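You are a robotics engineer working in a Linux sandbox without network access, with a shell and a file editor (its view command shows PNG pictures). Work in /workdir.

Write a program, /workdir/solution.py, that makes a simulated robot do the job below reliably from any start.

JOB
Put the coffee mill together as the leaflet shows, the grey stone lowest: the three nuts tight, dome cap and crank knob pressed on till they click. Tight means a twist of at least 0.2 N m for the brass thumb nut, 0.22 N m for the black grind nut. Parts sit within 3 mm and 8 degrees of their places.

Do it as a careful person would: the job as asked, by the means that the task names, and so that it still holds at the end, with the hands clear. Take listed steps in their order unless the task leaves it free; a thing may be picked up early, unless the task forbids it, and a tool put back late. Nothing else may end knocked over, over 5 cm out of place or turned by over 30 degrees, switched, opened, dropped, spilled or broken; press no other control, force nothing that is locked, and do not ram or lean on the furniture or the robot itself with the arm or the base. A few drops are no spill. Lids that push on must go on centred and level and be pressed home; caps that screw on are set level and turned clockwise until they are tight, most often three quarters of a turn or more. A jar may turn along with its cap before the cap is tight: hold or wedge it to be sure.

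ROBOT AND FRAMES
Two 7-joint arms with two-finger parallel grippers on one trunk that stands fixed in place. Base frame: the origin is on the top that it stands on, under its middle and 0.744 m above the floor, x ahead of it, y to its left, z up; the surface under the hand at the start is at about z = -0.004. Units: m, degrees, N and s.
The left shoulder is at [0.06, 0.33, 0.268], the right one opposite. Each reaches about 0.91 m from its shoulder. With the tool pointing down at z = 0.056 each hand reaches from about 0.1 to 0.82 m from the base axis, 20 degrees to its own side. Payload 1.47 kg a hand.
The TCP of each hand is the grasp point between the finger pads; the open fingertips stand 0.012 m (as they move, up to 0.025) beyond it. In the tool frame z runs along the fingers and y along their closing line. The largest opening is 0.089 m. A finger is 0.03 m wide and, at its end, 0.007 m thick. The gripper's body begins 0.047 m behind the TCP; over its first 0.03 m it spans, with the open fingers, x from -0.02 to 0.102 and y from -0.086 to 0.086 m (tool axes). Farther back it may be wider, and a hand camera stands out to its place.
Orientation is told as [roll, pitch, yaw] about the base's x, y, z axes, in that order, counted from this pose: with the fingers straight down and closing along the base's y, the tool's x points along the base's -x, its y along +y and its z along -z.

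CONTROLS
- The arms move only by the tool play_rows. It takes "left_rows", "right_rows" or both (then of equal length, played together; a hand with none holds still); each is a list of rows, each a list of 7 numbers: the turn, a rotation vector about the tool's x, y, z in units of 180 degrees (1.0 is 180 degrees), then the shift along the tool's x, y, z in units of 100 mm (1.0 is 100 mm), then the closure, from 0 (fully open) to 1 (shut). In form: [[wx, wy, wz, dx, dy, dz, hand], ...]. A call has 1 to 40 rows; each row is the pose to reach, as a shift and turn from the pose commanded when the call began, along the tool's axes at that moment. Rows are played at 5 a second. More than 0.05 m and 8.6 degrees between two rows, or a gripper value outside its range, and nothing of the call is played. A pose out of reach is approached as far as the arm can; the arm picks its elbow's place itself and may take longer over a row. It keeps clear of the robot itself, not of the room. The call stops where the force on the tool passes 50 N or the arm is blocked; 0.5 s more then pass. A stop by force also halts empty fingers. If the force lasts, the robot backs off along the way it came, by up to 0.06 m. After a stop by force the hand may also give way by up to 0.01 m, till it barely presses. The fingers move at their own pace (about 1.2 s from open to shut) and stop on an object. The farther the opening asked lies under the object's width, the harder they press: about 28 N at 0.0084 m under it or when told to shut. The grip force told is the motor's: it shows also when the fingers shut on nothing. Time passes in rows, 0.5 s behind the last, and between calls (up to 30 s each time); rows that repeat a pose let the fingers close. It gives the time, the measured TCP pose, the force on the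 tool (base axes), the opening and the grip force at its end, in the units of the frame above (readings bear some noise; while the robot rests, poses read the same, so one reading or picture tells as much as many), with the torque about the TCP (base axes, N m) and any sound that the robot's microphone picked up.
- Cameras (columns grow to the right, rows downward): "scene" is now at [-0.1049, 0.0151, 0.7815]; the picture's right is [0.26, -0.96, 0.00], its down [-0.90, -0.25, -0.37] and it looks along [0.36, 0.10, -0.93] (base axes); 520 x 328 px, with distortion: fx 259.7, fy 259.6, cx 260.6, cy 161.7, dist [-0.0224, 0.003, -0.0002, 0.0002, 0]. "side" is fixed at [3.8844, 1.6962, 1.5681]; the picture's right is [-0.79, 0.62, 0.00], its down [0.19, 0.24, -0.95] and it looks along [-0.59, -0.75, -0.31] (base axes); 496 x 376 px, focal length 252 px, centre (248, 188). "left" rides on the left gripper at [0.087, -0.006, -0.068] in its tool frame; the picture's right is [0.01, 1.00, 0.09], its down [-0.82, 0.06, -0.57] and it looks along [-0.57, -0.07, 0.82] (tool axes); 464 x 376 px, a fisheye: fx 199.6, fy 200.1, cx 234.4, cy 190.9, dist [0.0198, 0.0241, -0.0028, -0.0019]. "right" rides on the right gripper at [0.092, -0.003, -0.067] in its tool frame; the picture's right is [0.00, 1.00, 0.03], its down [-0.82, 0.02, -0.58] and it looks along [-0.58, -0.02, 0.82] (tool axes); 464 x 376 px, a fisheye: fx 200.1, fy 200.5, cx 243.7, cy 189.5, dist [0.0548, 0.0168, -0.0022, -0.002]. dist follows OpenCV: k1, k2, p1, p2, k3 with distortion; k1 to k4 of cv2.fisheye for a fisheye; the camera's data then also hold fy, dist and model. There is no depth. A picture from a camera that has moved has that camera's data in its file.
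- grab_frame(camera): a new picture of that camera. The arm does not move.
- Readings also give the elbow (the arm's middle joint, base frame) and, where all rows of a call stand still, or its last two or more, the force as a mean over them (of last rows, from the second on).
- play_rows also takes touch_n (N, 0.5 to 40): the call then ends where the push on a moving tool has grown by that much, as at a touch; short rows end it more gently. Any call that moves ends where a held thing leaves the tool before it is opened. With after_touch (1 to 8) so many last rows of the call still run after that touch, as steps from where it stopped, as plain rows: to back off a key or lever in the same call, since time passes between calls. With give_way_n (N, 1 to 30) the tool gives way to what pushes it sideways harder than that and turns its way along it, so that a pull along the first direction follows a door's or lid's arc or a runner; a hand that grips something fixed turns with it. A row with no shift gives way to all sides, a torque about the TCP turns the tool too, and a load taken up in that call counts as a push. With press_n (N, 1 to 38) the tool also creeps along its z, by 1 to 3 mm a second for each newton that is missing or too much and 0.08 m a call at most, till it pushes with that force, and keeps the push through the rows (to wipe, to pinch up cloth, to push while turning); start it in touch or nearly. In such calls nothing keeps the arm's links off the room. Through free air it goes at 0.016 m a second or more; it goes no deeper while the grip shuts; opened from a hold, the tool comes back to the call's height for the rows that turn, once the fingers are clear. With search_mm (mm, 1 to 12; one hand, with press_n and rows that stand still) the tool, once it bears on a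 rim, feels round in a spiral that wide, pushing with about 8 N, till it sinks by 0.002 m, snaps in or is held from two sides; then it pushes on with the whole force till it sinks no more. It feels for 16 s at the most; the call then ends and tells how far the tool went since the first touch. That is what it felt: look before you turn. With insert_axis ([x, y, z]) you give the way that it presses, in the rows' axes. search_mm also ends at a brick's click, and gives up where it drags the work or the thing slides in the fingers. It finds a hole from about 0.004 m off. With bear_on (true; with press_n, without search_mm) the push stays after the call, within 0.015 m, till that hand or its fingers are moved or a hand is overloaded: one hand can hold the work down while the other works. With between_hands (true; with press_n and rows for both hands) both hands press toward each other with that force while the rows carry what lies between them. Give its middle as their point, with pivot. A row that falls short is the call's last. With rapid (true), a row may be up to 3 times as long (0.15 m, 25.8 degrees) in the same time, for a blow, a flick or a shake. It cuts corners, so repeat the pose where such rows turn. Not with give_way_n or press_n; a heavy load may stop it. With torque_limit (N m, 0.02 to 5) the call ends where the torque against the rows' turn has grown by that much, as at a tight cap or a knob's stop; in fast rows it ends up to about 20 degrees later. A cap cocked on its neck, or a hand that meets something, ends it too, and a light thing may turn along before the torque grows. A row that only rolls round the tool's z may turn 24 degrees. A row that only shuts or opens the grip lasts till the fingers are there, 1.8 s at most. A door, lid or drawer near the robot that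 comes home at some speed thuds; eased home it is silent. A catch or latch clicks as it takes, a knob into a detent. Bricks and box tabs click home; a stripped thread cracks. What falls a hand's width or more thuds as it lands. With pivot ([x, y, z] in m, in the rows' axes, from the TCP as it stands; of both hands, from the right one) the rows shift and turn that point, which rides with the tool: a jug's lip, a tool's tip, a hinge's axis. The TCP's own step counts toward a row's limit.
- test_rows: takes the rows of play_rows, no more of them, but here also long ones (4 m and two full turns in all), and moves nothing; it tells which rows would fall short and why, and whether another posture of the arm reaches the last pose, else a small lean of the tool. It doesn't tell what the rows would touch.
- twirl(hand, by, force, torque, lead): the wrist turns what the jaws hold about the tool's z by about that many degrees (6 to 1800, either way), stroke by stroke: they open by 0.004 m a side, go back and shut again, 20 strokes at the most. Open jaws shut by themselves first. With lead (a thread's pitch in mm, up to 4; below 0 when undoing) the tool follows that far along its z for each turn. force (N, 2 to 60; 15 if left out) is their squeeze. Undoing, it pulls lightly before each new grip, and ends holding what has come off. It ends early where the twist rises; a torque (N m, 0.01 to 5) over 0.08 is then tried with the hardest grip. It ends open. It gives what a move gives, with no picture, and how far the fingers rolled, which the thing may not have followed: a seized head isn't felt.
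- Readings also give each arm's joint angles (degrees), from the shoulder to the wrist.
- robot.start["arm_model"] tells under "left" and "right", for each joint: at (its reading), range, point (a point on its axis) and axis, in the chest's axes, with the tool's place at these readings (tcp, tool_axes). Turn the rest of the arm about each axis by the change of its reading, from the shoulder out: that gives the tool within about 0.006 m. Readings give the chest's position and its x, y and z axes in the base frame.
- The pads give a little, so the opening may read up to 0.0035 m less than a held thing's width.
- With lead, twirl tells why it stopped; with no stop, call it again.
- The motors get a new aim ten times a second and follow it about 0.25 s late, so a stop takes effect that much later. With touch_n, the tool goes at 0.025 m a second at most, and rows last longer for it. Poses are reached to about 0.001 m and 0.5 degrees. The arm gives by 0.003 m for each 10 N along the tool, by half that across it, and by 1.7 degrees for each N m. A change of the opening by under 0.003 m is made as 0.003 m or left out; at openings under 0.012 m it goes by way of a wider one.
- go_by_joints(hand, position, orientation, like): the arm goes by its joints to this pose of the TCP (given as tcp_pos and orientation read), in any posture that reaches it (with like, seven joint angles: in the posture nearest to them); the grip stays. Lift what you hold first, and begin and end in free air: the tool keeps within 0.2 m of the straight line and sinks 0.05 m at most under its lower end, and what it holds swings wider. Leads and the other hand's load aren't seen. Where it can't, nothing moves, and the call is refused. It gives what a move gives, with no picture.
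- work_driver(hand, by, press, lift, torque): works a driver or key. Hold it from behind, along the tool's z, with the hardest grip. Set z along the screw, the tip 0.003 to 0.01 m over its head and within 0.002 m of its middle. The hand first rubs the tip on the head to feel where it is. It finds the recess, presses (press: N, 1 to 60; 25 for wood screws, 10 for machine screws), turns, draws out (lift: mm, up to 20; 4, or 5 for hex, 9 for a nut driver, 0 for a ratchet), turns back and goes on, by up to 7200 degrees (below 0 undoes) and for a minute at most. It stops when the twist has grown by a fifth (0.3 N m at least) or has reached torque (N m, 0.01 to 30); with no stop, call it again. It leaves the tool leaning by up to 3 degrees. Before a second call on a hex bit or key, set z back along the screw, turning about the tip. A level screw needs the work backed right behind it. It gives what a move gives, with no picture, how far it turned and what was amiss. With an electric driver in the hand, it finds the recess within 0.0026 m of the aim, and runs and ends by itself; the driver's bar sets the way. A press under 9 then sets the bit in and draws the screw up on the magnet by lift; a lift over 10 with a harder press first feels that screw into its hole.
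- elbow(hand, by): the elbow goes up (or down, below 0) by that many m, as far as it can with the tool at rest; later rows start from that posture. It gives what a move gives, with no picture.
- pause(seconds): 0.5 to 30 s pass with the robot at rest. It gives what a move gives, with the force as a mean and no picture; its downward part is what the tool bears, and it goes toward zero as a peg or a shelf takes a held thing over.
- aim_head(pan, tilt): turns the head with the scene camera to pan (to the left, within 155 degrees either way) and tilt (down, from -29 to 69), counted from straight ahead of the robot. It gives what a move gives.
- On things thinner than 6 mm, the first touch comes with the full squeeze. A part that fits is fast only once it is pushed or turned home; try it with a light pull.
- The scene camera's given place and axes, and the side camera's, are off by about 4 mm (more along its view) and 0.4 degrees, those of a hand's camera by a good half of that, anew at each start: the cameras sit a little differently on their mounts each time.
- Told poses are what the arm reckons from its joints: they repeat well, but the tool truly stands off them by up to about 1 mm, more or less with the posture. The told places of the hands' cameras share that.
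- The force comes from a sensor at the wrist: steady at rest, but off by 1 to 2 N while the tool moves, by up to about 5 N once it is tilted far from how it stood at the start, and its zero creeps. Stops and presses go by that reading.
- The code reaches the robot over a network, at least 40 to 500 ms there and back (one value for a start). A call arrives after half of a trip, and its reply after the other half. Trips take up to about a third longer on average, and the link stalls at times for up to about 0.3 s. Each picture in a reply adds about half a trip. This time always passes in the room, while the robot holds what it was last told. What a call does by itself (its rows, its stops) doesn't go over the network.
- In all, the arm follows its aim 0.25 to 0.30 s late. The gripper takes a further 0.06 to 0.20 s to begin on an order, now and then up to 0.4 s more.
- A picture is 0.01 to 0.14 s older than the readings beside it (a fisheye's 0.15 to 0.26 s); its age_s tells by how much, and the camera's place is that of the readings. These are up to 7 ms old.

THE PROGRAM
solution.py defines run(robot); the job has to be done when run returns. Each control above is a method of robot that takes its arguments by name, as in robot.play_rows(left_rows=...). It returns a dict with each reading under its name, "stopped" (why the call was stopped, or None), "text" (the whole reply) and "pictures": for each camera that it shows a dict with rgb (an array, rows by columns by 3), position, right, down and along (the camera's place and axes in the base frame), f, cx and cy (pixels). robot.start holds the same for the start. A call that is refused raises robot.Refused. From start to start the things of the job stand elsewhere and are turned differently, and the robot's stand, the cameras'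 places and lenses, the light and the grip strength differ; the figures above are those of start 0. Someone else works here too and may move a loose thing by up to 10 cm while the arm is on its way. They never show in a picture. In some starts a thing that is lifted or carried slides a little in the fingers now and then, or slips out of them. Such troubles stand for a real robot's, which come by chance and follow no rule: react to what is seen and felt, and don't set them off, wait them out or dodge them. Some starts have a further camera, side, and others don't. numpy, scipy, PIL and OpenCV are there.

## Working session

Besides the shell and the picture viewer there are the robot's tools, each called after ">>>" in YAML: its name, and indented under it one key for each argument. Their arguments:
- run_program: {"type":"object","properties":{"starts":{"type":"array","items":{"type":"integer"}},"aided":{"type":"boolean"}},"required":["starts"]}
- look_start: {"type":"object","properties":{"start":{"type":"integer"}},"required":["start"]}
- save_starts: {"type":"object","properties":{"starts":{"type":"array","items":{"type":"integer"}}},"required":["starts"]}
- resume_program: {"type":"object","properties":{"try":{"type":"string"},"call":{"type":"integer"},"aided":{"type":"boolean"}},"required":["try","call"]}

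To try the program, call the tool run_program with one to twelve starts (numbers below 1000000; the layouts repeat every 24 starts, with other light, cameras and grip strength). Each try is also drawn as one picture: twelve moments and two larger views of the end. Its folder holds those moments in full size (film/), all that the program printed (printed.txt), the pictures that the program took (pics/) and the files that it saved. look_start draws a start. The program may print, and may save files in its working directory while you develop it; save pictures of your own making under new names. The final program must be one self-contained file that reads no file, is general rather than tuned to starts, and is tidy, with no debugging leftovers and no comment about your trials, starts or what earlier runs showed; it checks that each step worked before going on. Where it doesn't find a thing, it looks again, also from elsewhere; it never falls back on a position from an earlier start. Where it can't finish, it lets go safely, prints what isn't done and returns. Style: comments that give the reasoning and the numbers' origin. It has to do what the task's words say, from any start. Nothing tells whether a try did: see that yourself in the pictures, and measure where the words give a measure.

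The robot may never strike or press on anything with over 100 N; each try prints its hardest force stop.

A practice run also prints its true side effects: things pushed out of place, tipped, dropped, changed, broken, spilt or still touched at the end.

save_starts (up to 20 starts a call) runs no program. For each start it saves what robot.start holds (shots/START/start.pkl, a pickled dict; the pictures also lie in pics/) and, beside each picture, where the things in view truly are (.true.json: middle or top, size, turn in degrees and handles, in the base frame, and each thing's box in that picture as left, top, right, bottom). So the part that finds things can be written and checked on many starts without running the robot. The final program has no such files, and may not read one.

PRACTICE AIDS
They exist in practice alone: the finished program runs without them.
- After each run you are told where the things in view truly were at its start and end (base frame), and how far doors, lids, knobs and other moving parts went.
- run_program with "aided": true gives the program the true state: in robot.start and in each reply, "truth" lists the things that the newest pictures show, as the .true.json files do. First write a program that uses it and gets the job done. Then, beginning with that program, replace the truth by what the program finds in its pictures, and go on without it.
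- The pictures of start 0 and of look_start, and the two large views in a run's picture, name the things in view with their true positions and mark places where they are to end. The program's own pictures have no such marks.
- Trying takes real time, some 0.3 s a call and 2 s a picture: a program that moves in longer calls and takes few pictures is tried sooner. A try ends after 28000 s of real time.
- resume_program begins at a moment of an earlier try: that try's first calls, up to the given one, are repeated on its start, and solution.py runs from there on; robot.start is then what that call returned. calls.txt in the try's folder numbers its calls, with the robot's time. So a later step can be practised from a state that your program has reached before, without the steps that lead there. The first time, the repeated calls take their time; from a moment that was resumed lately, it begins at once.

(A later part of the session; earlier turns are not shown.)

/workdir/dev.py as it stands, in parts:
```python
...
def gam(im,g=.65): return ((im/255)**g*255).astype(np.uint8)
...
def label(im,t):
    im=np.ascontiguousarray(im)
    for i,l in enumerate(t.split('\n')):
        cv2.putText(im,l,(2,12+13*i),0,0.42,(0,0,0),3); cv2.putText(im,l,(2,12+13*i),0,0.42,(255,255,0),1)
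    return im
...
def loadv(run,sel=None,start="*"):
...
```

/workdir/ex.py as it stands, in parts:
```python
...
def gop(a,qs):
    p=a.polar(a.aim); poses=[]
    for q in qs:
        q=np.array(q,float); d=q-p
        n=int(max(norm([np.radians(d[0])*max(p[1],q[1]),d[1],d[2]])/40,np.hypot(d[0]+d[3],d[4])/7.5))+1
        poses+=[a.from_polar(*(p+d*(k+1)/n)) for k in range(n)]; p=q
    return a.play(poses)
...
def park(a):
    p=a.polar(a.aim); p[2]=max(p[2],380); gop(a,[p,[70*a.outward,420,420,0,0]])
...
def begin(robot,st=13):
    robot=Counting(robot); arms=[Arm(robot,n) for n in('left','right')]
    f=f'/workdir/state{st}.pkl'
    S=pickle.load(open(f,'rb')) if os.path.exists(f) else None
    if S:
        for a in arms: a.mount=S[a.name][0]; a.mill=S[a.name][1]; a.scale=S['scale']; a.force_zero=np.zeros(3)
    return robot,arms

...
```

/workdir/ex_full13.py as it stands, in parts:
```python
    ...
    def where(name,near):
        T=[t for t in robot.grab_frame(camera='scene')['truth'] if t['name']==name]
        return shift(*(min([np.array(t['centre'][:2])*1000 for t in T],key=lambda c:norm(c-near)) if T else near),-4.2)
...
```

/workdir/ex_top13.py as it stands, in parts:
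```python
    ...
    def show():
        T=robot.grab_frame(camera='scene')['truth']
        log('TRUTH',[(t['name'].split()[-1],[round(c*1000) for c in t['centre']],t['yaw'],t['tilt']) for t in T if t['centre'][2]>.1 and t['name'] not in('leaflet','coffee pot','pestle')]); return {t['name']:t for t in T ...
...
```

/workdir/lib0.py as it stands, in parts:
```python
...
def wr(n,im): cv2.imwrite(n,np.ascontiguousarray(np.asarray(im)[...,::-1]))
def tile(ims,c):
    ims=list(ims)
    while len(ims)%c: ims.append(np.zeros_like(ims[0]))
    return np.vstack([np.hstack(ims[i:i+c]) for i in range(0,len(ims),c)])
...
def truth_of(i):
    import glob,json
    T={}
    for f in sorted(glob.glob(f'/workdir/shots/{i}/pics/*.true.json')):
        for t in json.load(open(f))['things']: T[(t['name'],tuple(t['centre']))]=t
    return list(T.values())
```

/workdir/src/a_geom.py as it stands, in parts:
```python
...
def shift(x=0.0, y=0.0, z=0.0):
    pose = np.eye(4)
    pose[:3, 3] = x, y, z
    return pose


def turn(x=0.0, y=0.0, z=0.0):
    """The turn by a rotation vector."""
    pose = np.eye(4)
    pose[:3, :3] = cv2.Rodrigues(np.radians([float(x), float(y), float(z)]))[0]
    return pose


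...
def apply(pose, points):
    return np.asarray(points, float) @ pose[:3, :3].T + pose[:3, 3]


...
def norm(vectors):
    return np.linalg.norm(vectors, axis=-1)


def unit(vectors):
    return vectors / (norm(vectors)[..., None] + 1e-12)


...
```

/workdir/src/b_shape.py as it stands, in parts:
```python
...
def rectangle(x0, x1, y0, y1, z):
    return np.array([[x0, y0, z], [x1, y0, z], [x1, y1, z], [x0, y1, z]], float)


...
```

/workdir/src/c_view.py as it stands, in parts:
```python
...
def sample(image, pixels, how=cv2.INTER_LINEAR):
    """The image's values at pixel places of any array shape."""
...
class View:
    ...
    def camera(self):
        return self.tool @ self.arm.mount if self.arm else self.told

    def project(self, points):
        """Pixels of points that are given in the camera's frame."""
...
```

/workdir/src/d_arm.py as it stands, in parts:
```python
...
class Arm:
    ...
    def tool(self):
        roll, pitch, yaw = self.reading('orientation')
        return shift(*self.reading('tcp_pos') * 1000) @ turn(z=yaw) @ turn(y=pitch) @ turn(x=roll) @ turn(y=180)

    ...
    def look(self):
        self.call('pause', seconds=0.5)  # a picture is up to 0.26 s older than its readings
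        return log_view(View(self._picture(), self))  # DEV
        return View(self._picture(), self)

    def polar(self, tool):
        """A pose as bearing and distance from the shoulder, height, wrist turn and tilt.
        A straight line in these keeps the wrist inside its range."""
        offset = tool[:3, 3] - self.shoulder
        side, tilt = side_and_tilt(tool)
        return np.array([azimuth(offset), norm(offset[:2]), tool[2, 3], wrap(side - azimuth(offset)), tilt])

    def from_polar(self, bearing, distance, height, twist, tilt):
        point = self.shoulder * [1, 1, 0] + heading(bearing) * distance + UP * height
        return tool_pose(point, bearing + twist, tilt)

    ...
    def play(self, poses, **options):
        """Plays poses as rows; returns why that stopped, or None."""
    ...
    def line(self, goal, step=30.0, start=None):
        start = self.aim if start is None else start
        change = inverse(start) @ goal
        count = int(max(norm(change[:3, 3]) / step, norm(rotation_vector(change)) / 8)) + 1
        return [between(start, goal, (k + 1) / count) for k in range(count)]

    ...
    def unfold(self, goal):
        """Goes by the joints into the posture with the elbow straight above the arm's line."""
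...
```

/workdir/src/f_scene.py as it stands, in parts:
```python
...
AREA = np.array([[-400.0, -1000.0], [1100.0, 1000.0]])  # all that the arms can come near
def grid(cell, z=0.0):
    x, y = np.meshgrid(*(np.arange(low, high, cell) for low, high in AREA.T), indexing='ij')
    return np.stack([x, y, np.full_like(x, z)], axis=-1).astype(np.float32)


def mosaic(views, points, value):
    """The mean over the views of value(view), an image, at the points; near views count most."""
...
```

View /workdir/v/a.png

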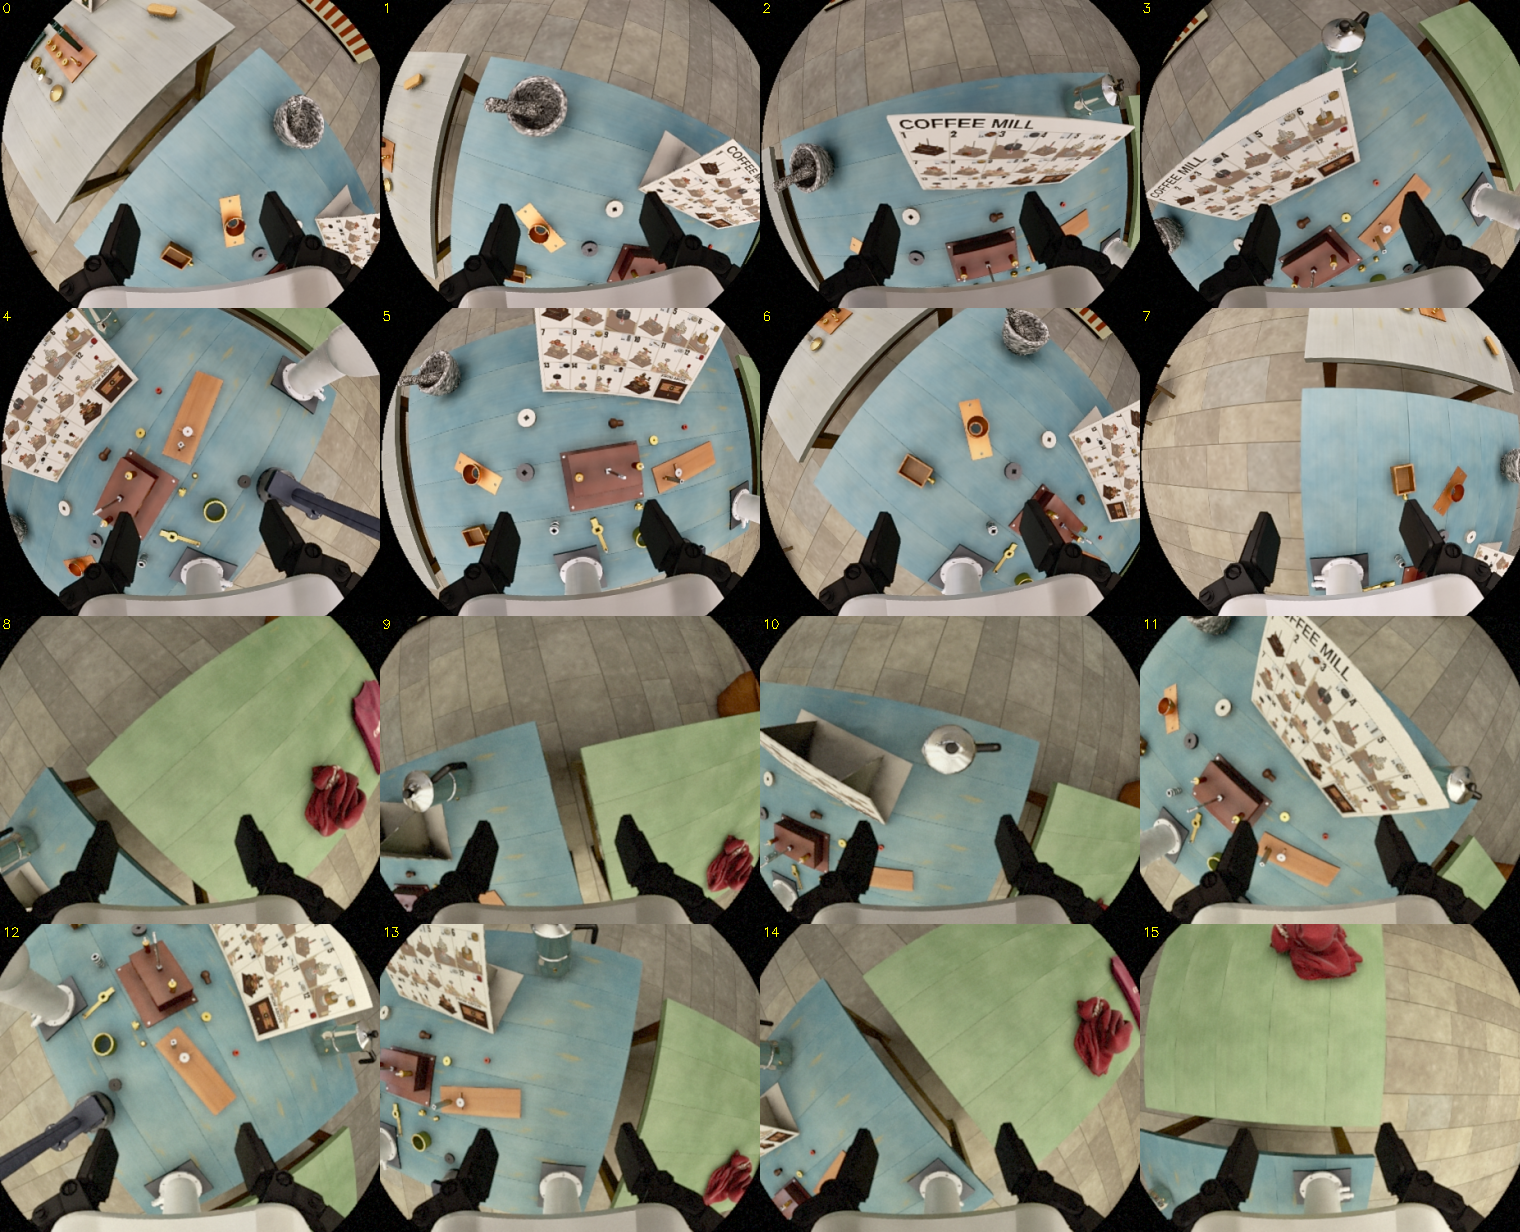

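View /workdir/v/leaf.png

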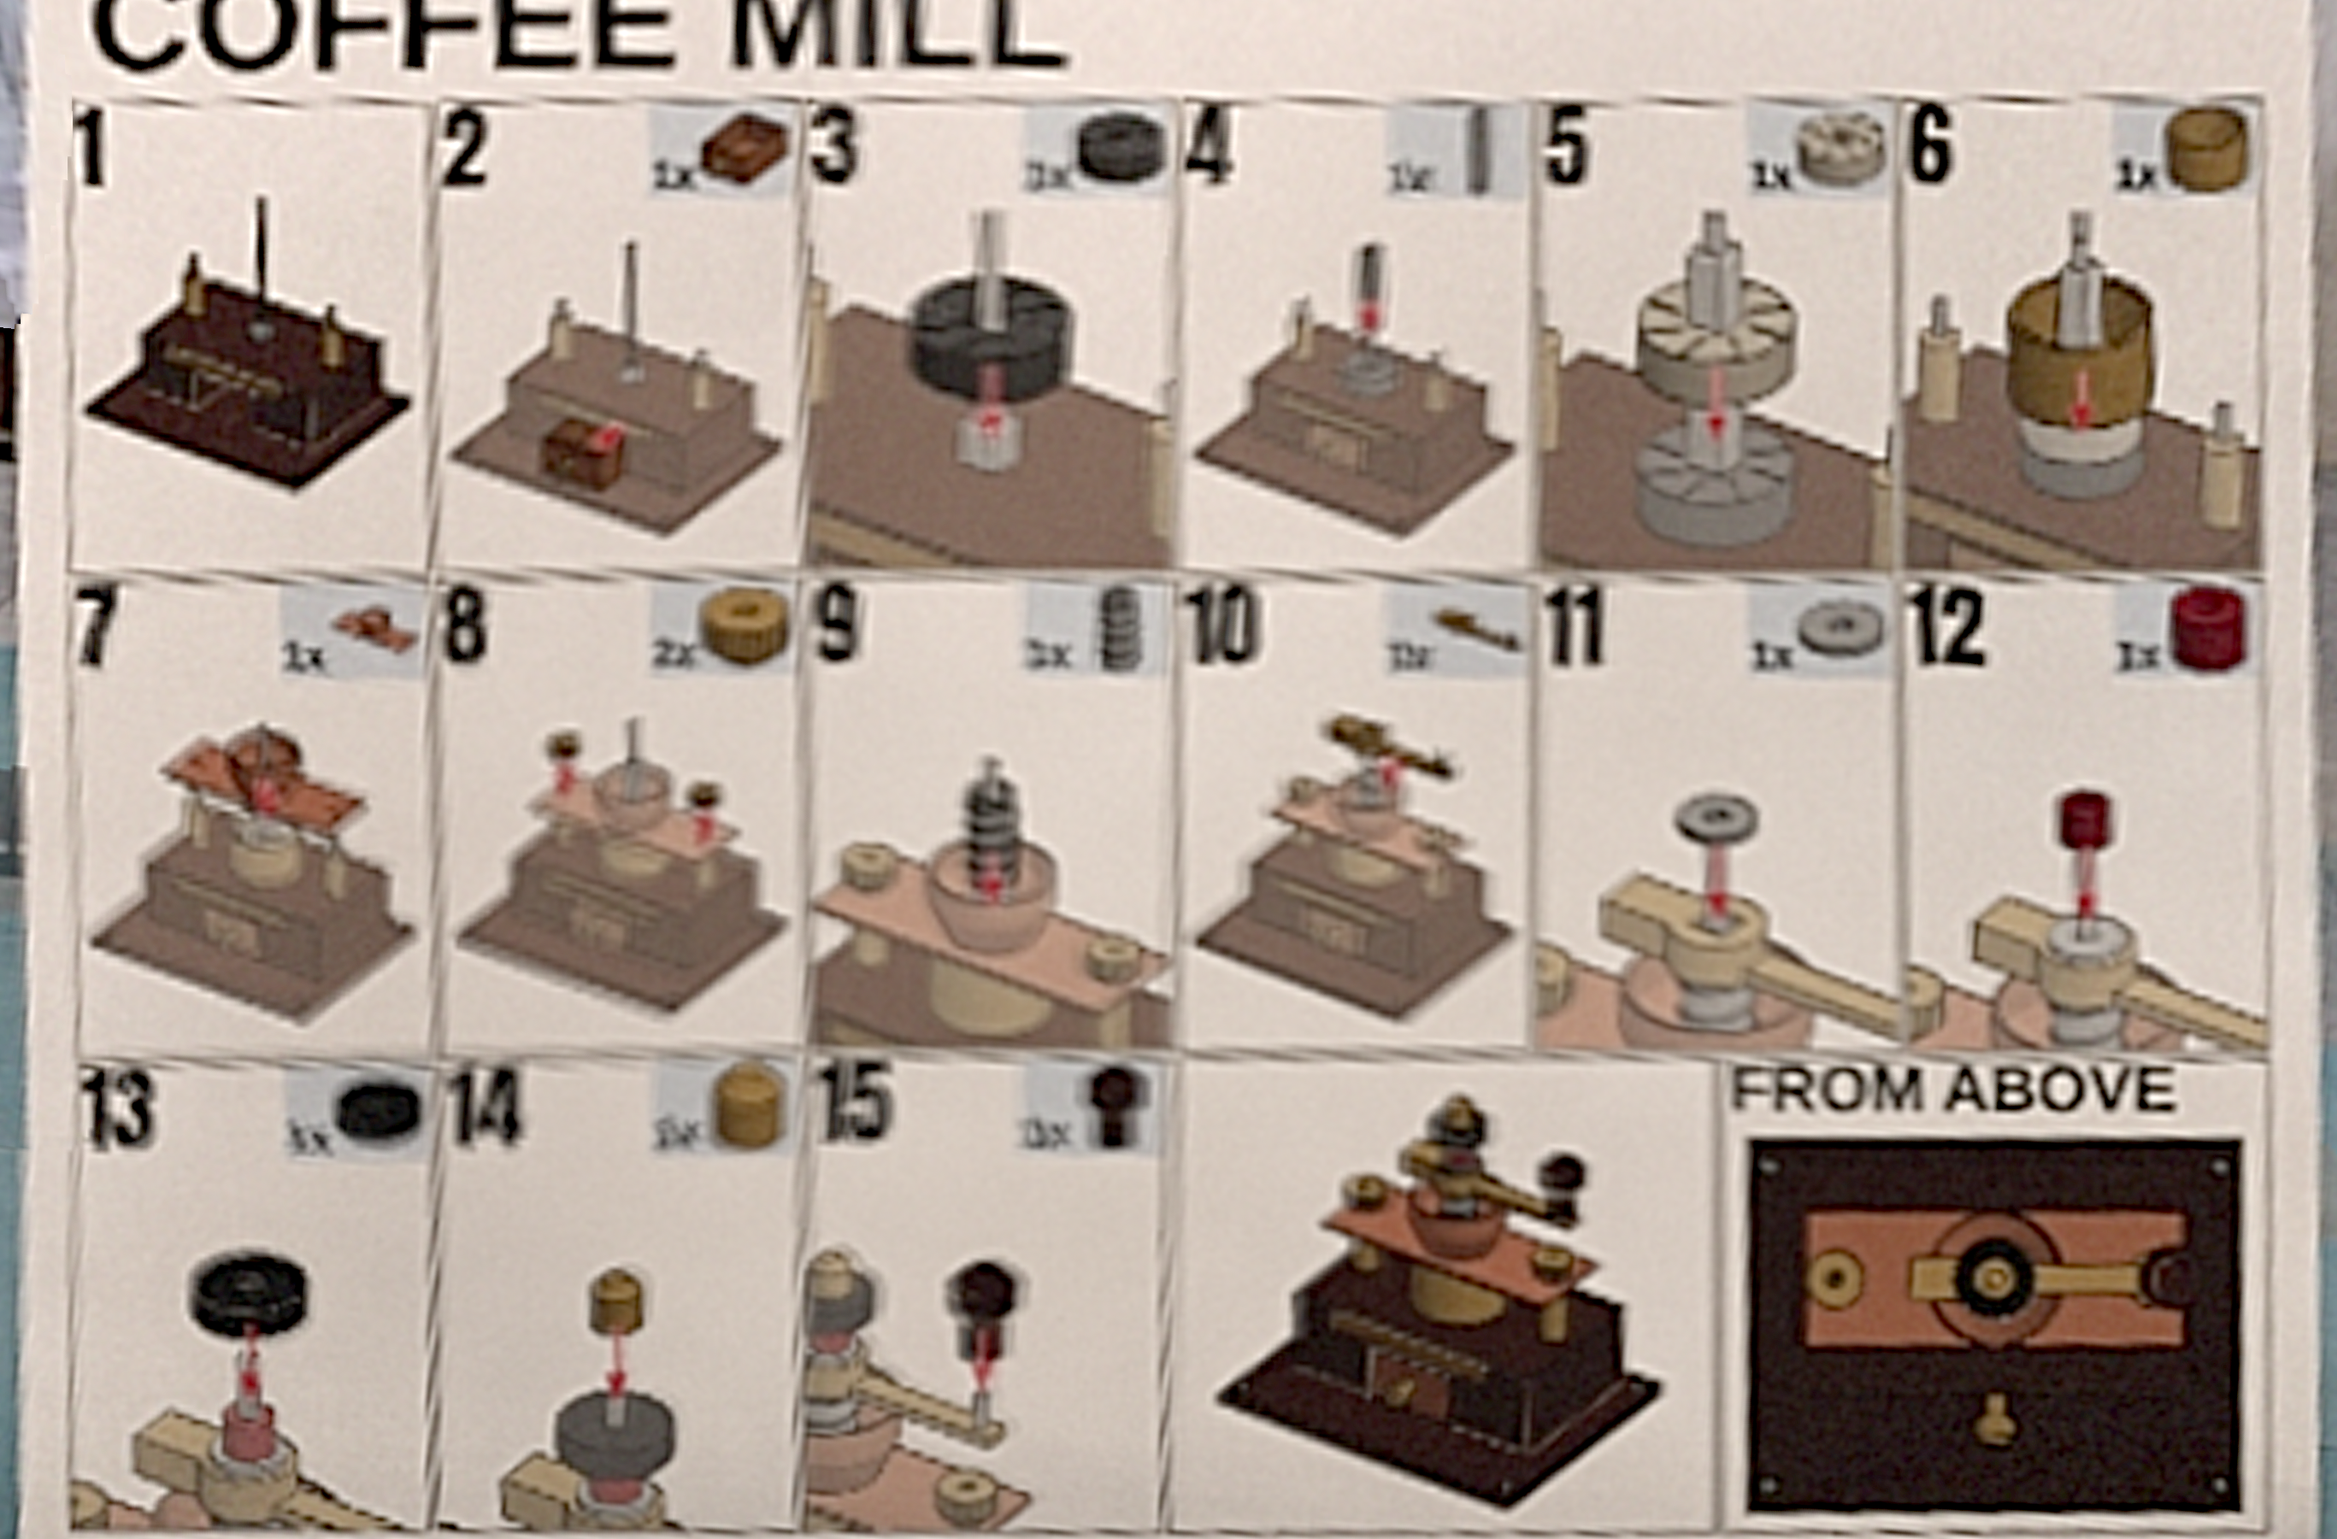

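```bash
cd /workdir && grep -n "def truth_of" -A12 lib0.py; cat > t1.py <<'E'
from dev import *
ims=[]
for i in range(24):
    im=np.full((260,320,3),255,np.uint8); P=lambda p:(int(160-p[1]/5.5),int(200-p[0]/5.5))
    for s in (1,-1):
        cv2.circle(im,P((60,330*s)),10,(0,0,0),-1)
        for r in(215,725): cv2.circle(im,P((60,330*s)),int(r/5.5),(200,200,200),1)
    cv2.circle(im,P((0,0)),10,(0,0,90),-1)
    for t in lib0.truth_of(i):
        c=np.array(t['centre'])*1000; s=np.array(t['size'])*500
        q=apply(shift(*c)@turn(z=t['yaw']),rectangle(-s[0],s[0],-s[1],s[1],0))
        col={'leaflet':(150,150,150),'coffee pot':(0,160,160),'pestle':(90,90,90),'parts board':(230,170,90)}.get(t['name'],(220,0,0))
        cv2.polylines(im,[np.array([P(p) for p in q])],True,col,2 if col[0]==220 else 1)
    ims.append(label(im,str(i)))
wr('v/a.png',tile(ims,6))
for t in lib0.truth_of(4):
    if t['name'] in('leaflet','coffee pot','pestle'): print(t)
E
python t1.py
```

```text
107:def truth_of(i):
108-    import glob,json
109-    T={}
110-    for f in sorted(glob.glob(f'/workdir/shots/{i}/pics/*.true.json')):
111-        for t in json.load(open(f))['things']: T[(t['name'],tuple(t['centre']))]=t
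112-    return list(T.values())
{'name': 'leaflet', 'centre': [0.626, 0.082, 0.121], 'size': [0.408, 0.187, 0.258], 'yaw': -106.0, 'tilt': 0, 'foot_top_z': [-0.008, 0.25], 'box': [298, 14, 460, 167]}
```

View /workdir/v/a.png

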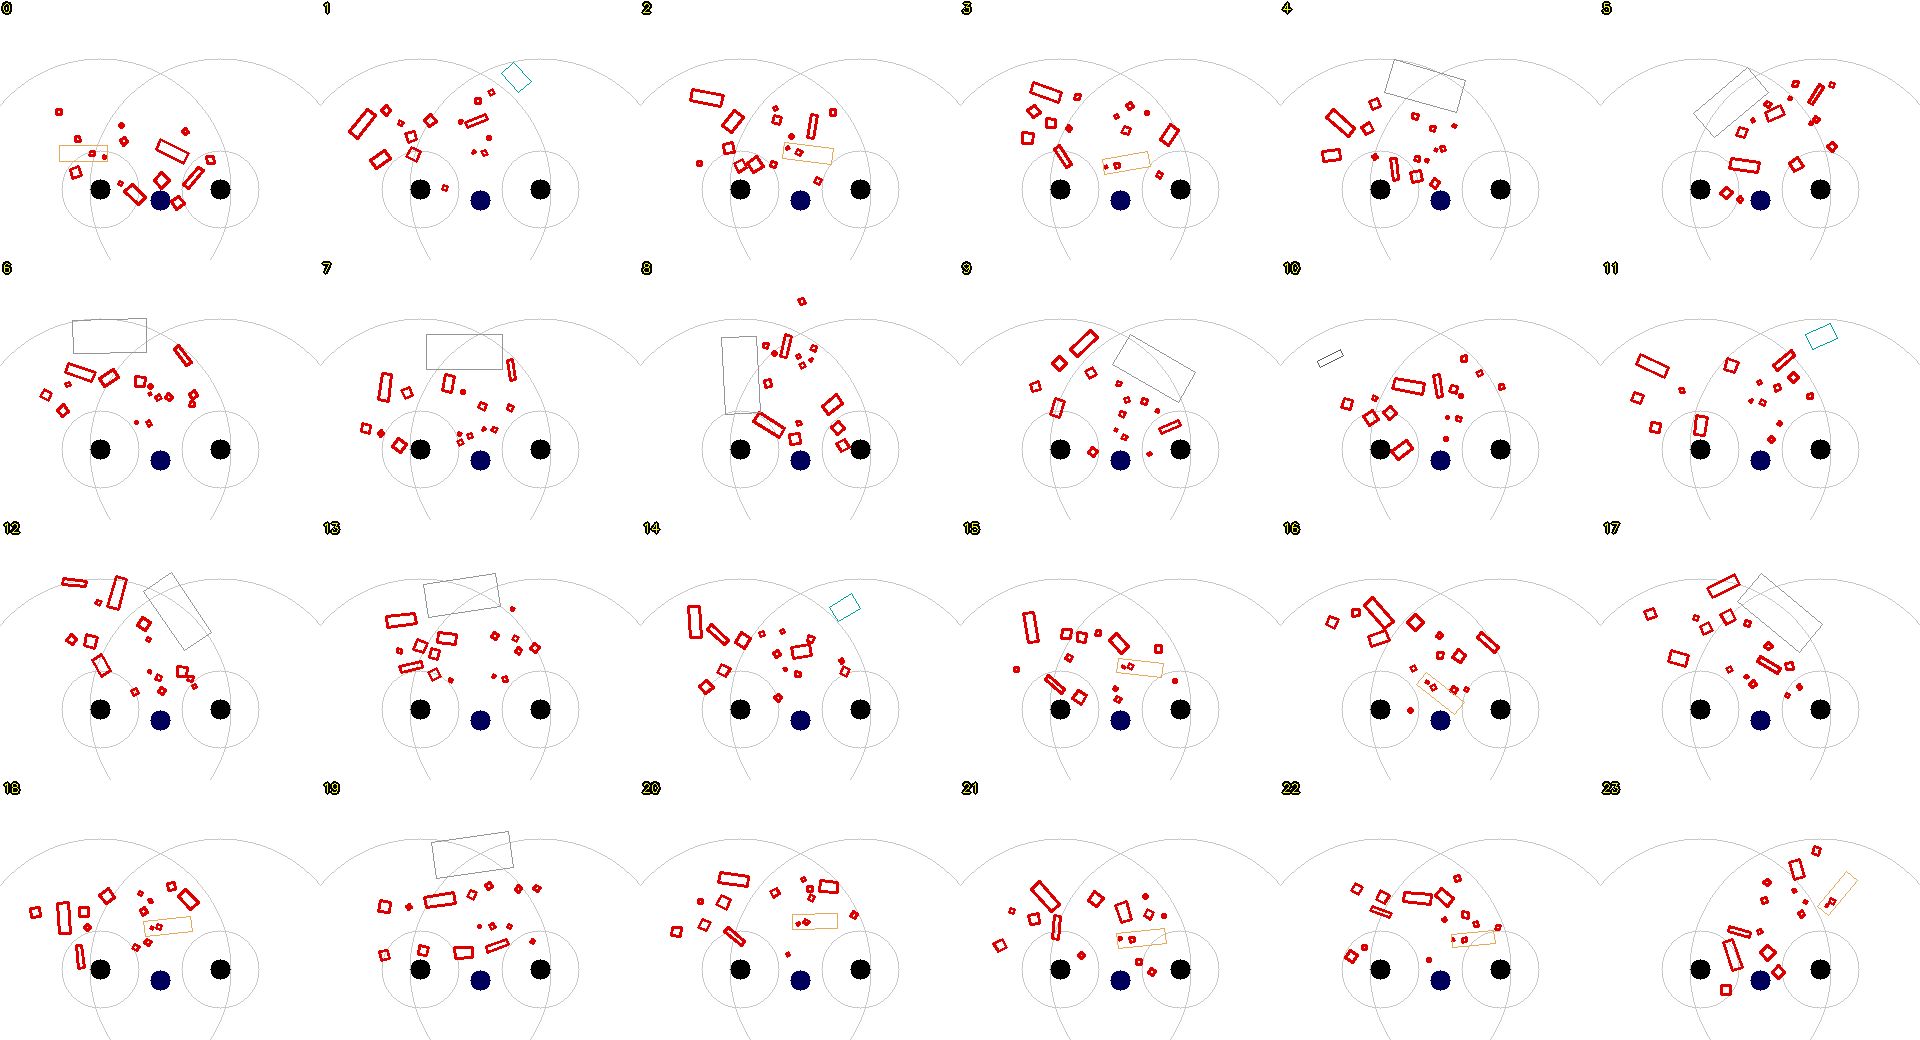

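```bash
cd /workdir
cat > solution.py <<'E'
import sys; sys.path.insert(0,'/workdir')
from ex import *
def run(robot):
    robot,arms=begin(robot,-1)
    for a in arms: a.play(a.line(shift(z=max(0,400-a.tool[2,3]))@a.tool))
    for a in sorted(arms,key=lambda a:-a.tool[1,3]*a.outward):
        b=a.polar(a.tool)[0]
        a.unfold(a.from_polar(max(b*a.outward,-10)*a.outward,400,420,0,0)); park(a)
    for a in arms:
        for b,r in ((42,500),(14,500),(-14,500),(-42,500),(-65,250),(-20,250),(30,250),(85,250)):
            for d in (0,40):
                gop(a,[[b*a.outward,r+d,340,0,-25]]); a.look()
        park(a)
E
```

```text
(no output)
```

>>> run_program:
  starts: [100,104,113]
  aided: true

```text
start 100: the program ran to its end; ended at 124 s after 108 calls; force stops 0; side effects: none; picture: runs/023_start100/film.png
truly, at the start (base frame, m): grounds drawer middle [0.246, 0.598, 0.008], turned 5.0 degrees; grey bed stone middle [0.392, 0.398, 0.0], turned -60.0 degrees; white runner stone middle [0.528, 0.359, 0.0], turned -157.0 degrees; square drive sleeve middle [0.277, 0.021, 0.038], turned 64.0 degrees; stone casing middle [0.13, 0.128, 0.01], turned 12.0 degrees; copper hopper middle [0.424, 0.546, 0.01], turned 49.0 degrees; feed worm middle [0.235, 0.358, 0.016], turned -148.0 degrees; mill crank middle [0.17, 0.248, 0.002], turned -173.0 degrees; thrust washer middle [0.283, -0.017, 0.009], turned 98.0 degrees; red spacer middle [0.407, -0.082, -0.002], turned 64.0 degrees; brass thumb nut middle [0.391, 0.041, -0.001], turned -97.0 degrees; brass thumb nut middle [0.226, 0.124, 0.003], turned 85.0 degrees; black grind nut middle [0.091, 0.028, -0.002], turned -35.0 degrees; dome cap middle [0.215, 0.072, 0.0], turned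 -14.0 degrees; crank knob middle [0.458, 0.137, 0.005], turned -99.0 degrees; leaflet middle [0.626, 0.082, 0.121], turned -106.0 degrees
truly, at the end (base frame, m): grounds drawer middle [0.246, 0.598, 0.008], turned 5.0 degrees; grey bed stone middle [0.392, 0.398, 0.0], turned -60.0 degrees; white runner stone middle [0.528, 0.359, 0.0], turned -157.0 degrees; square drive sleeve middle [0.277, 0.021, 0.038], turned 64.0 degrees; stone casing middle [0.13, 0.128, 0.01], turned 12.0 degrees; copper hopper middle [0.424, 0.546, 0.01], turned 49.0 degrees; feed worm middle [0.235, 0.358, 0.016], turned -148.0 degrees; mill crank middle [0.17, 0.248, 0.002], turned -173.0 degrees; thrust washer middle [0.283, -0.017, 0.009], turned 98.0 degrees; red spacer middle [0.407, -0.082, -0.002], turned 64.0 degrees; brass thumb nut middle [0.391, 0.041, -0.001], turned -97.0 degrees; brass thumb nut middle [0.226, 0.124, 0.003], turned 85.0 degrees; black grind nut middle [0.091, 0.028, -0.002], turned -35.0 degrees; dome cap middle [0.215, 0.072, 0.0], turned -14.0 degrees; crank knob middle [0.458, 0.137, 0.005], turned -99.0 degrees

start 104: the program ran to its end; ended at 120 s after 108 calls; force stops 0; side effects: none; picture: runs/023_start104/film.png
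truly, at the start (base frame, m): grounds drawer middle [0.304, -0.179, 0.011], turned -142.0 degrees; grey bed stone middle [0.175, -0.21, 0.002], turned 42.0 degrees; white runner stone middle [0.079, -0.236, 0.002], turned -150.0 degrees; square drive sleeve middle [0.551, -0.061, 0.043], turned 44.0 degrees; stone casing middle [0.115, 0.027, 0.013], turned -84.0 degrees; copper hopper middle [0.192, 0.169, 0.013], turned 59.0 degrees; feed worm middle [0.201, 0.006, 0.019], turned 14.0 degrees; mill crank middle [0.625, 0.077, 0.005], turned -12.0 degrees; thrust washer middle [0.615, -0.075, 0.012], turned -19.0 degrees; red spacer middle [0.569, 0.008, 0.0], turned 6.0 degrees; brass thumb nut middle [0.519, -0.014, 0.002], turned 122.0 degrees; brass thumb nut middle [0.628, 0.188, 0.002], turned 168.0 degrees; black grind nut middle [0.42, 0.176, 0.001], turned -174.0 degrees; dome cap middle [0.585, 0.14, 0.002], turned 45.0 degrees; crank knob middle [0.873, -0.011, 0.007], turned 15.0 degrees; leaflet middle [0.466, 0.322, 0.127], turned 3.0 degrees
truly, at the end (base frame, m): grounds drawer middle [0.304, -0.179, 0.011], turned -142.0 degrees; grey bed stone middle [0.175, -0.21, 0.002], turned 42.0 degrees; white runner stone middle [0.079, -0.236, 0.002], turned -150.0 degrees; square drive sleeve middle [0.551, -0.061, 0.043], turned 44.0 degrees; stone casing middle [0.115, 0.027, 0.013], turned -84.0 degrees; copper hopper middle [0.192, 0.169, 0.013], turned 59.0 degrees; feed worm middle [0.201, 0.006, 0.019], turned 14.0 degrees; mill crank middle [0.625, 0.077, 0.005], turned -12.0 degrees; brass thumb nut middle [0.519, -0.014, 0.002], turned 122.0 degrees; brass thumb nut middle [0.628, 0.188, 0.002], turned 168.0 degrees; black grind nut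 middle [0.42, 0.176, 0.001], turned -174.0 degrees; crank knob middle [0.873, -0.011, 0.007], turned 15.0 degrees

start 113: the program ran to its end; ended at 136 s after 108 calls; force stops 0; side effects: none; picture: runs/023_start113/film.png
truly, at the start (base frame, m): grounds drawer middle [0.339, 0.448, 0.009], turned 164.0 degrees; grey bed stone middle [0.502, 0.296, 0.001], turned -65.0 degrees; white runner stone middle [0.582, 0.602, 0.001], turned 19.0 degrees; square drive sleeve middle [0.235, 0.074, 0.041], turned -137.0 degrees; stone casing middle [0.567, 0.175, 0.011], turned -151.0 degrees; copper hopper middle [0.735, 0.201, 0.011], turned 116.0 degrees; feed worm middle [0.561, 0.351, 0.017], turned -100.0 degrees; mill crank middle [0.304, -0.05, 0.003], turned -122.0 degrees; thrust washer middle [0.197, 0.038, 0.011], turned -137.0 degrees; red spacer middle [0.135, -0.151, -0.001], turned 72.0 degrees; brass thumb nut middle [0.531, 0.069, 0.0], turned -106.0 degrees; brass thumb nut middle [0.279, 0.167, 0.008], turned -148.0 degrees; black grind nut middle [0.296, -0.161, -0.001], turned -175.0 degrees; dome cap middle [0.182, -0.216, 0.001], turned 41.0 degrees; crank knob middle [0.406, -0.046, 0.006], turned -133.0 degrees; leaflet middle [0.589, -0.111, 0.131], turned -130.0 degrees
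truly, at the end (base frame, m): grounds drawer middle [0.339, 0.448, 0.009], turned 164.0 degrees; grey bed stone middle [0.502, 0.296, 0.001], turned -65.0 degrees; white runner stone middle [0.582, 0.602, 0.001], turned 19.0 degrees; square drive sleeve middle [0.235, 0.074, 0.041], turned -137.0 degrees; stone casing middle [0.567, 0.175, 0.011], turned -151.0 degrees; copper hopper middle [0.735, 0.201, 0.011], turned 116.0 degrees; feed worm middle [0.561, 0.351, 0.017], turned -100.0 degrees; mill crank middle [0.304, -0.05, 0.003], turned -122.0 degrees; thrust washer middle [0.197, 0.038, 0.011], turned -137.0 degrees; red spacer middle [0.135, -0.151, -0.001], turned 72.0 degrees; brass thumb nut middle [0.531, 0.069, 0.0], turned -106.0 degrees; brass thumb nut middle [0.279, 0.167, 0.008], turned -148.0 degrees; black grind nut middle [0.296, -0.161, -0.001], turned -175.0 degrees; dome cap middle [0.182, -0.216, 0.001], turned 41.0 degrees; crank knob middle [0.406, -0.046, 0.006], turned -133.0 degrees
```

```bash
cd /workdir && cat > t1.py <<'E'
from dev import *
from f_scene import *
def surface_points(first, second):
    """Points on the surfaces that two pictures from nearby places both show."""
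    eye = first.camera[:3, 3]
    base = second.camera[:3, 3] - eye
    aside = unit(np.cross(UP, base))
    roll, along = np.mgrid[-230:230, -240:240][..., None] / 200
    across = np.sin(roll) * aside + np.cos(roll) * np.cross(aside, unit(base))
    rays = np.sin(along) * unit(base) + np.cos(along) * across
    images, free = [], []
    for view in (first, second):
        pixels = view.project(rays @ view.camera[:3, :3])
        grey = np.log(sample(view.rgb.astype(np.float32) @ np.float32([.6,.3,.1]), pixels) + 20)
        grey = cv2.GaussianBlur(grey, (0, 0), 0.8) - cv2.GaussianBlur(grey, (0, 0), 4)
        images.append(grey); free.append(view.free(pixels))
    def blur(x): return cv2.GaussianBlur(x, (0, 0), 3)
    power = [blur(i * i) for i in images]
    scores = np.array([blur(images[0] * np.roll(images[1], d, 1)) / ((power[0] + np.roll(power[1], d, 1))/2 + .02**2) * np.roll(free[1], d, 1) for d in range(64)]) * free[0]
    best = scores[1:-1].argmax(0) + 1
    before, peak, after = (np.take_along_axis(scores, best[None] + k, 0)[0] for k in (-1, 0, 1))
    rival = np.where(np.abs(np.arange(64)[:, None, None] - best) > 3, scores, 0).max(0)
    d = best + .5 * (after - before) / (2 * peak - before - after + 1e-6)
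    good = (peak > .7) & (peak - rival > .12)
    dd = (d * 16 * good).astype(np.int16)
    cv2.filterSpeckles(dd, 0, 60, 12); good = dd > 0
    t = along[..., 0][good]
    depth = norm(base) / (np.tan(t) - np.tan(t - d[good] / 200)) / np.cos(t)
    return eye + rays[good] * depth[:, None]
ims=[]
for st in (100,104,113):
    V,arms=loadv(23,start=st); t=time.time(); maps=[]
    G=grid(4.,-5)
    for a,b in zip(V[::2],V[1::2]):
        P=surface_points(a,b); P=P[(P[:,2]<310)&(P[:,2]>-30)&(norm(P-a.camera[:3,3])<650)]
        ij=((P[:,:2]-AREA[0])/4).astype(int); ok=(ij>=0).all(1)&(ij<G.shape[:2]).all(1)
        H=np.full(G.shape[:2],-30,np.float32); np.maximum.at(H,tuple(ij[ok].T),P[ok,2]); maps.append(H)
    print(time.time()-t)
    col=lambda H: cv2.applyColorMap(np.clip((H+30)*.75,0,255).astype(np.uint8),cv2.COLORMAP_TURBO)[...,::-1]
    H2=np.sort([cv2.dilate(H,np.ones((3,3))) for H in maps],0)[-2]
    mos=np.dstack([mosaic(V[::2],G,lambda v:v.rgb[...,c].astype(np.float32)) for c in range(3)]).astype(np.uint8)
    ims+=[cv2.resize(x[::-1,::-1][:320,40:440],None,fx=1.3,fy=1.3) for x in(gam(mos),col(np.max(maps,0)),col(H2))]
wr('v/a.png',tile(ims,3))
E
python t1.py
```

```text
3.3224475383758545
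3.020179271697998
3.0177478790283203
```

View /workdir/v/a.png

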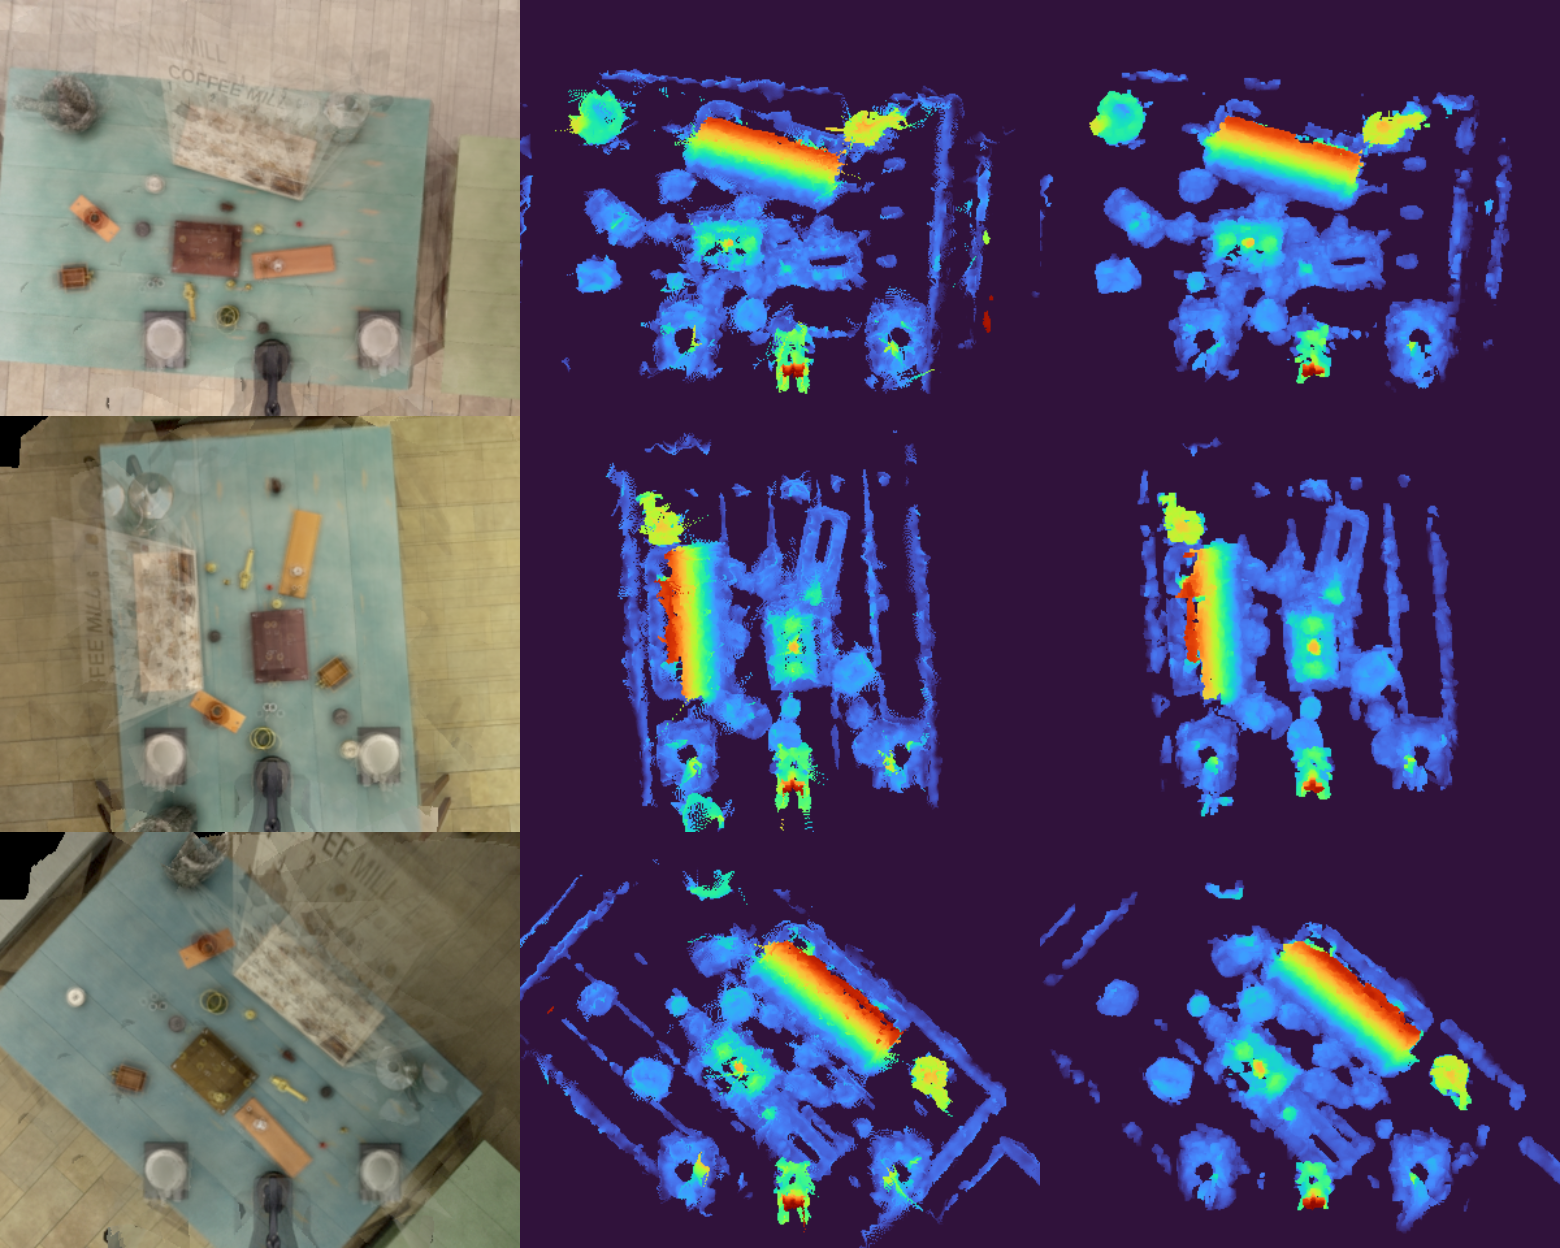

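```bash
cd /workdir; for s in 100 104 113; do stat -c '%w %y' runs/023_start$s/log.txt; tail -1 runs/023_start$s/log.txt | cut -c1-40; done; cp t1.py t_stereo.py
```

```text
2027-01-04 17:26:36.983859162 +0000 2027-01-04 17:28:01.992521025 +0000
   #108 t124.3 r88 play_rows {'right_row
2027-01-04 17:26:37.547747545 +0000 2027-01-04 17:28:01.587260522 +0000
   #108 t120.1 r87 play_rows {'right_row
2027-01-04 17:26:39.393087165 +0000 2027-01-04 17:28:10.731260908 +0000
   #108 t135.4 r95 play_rows {'right_row
```

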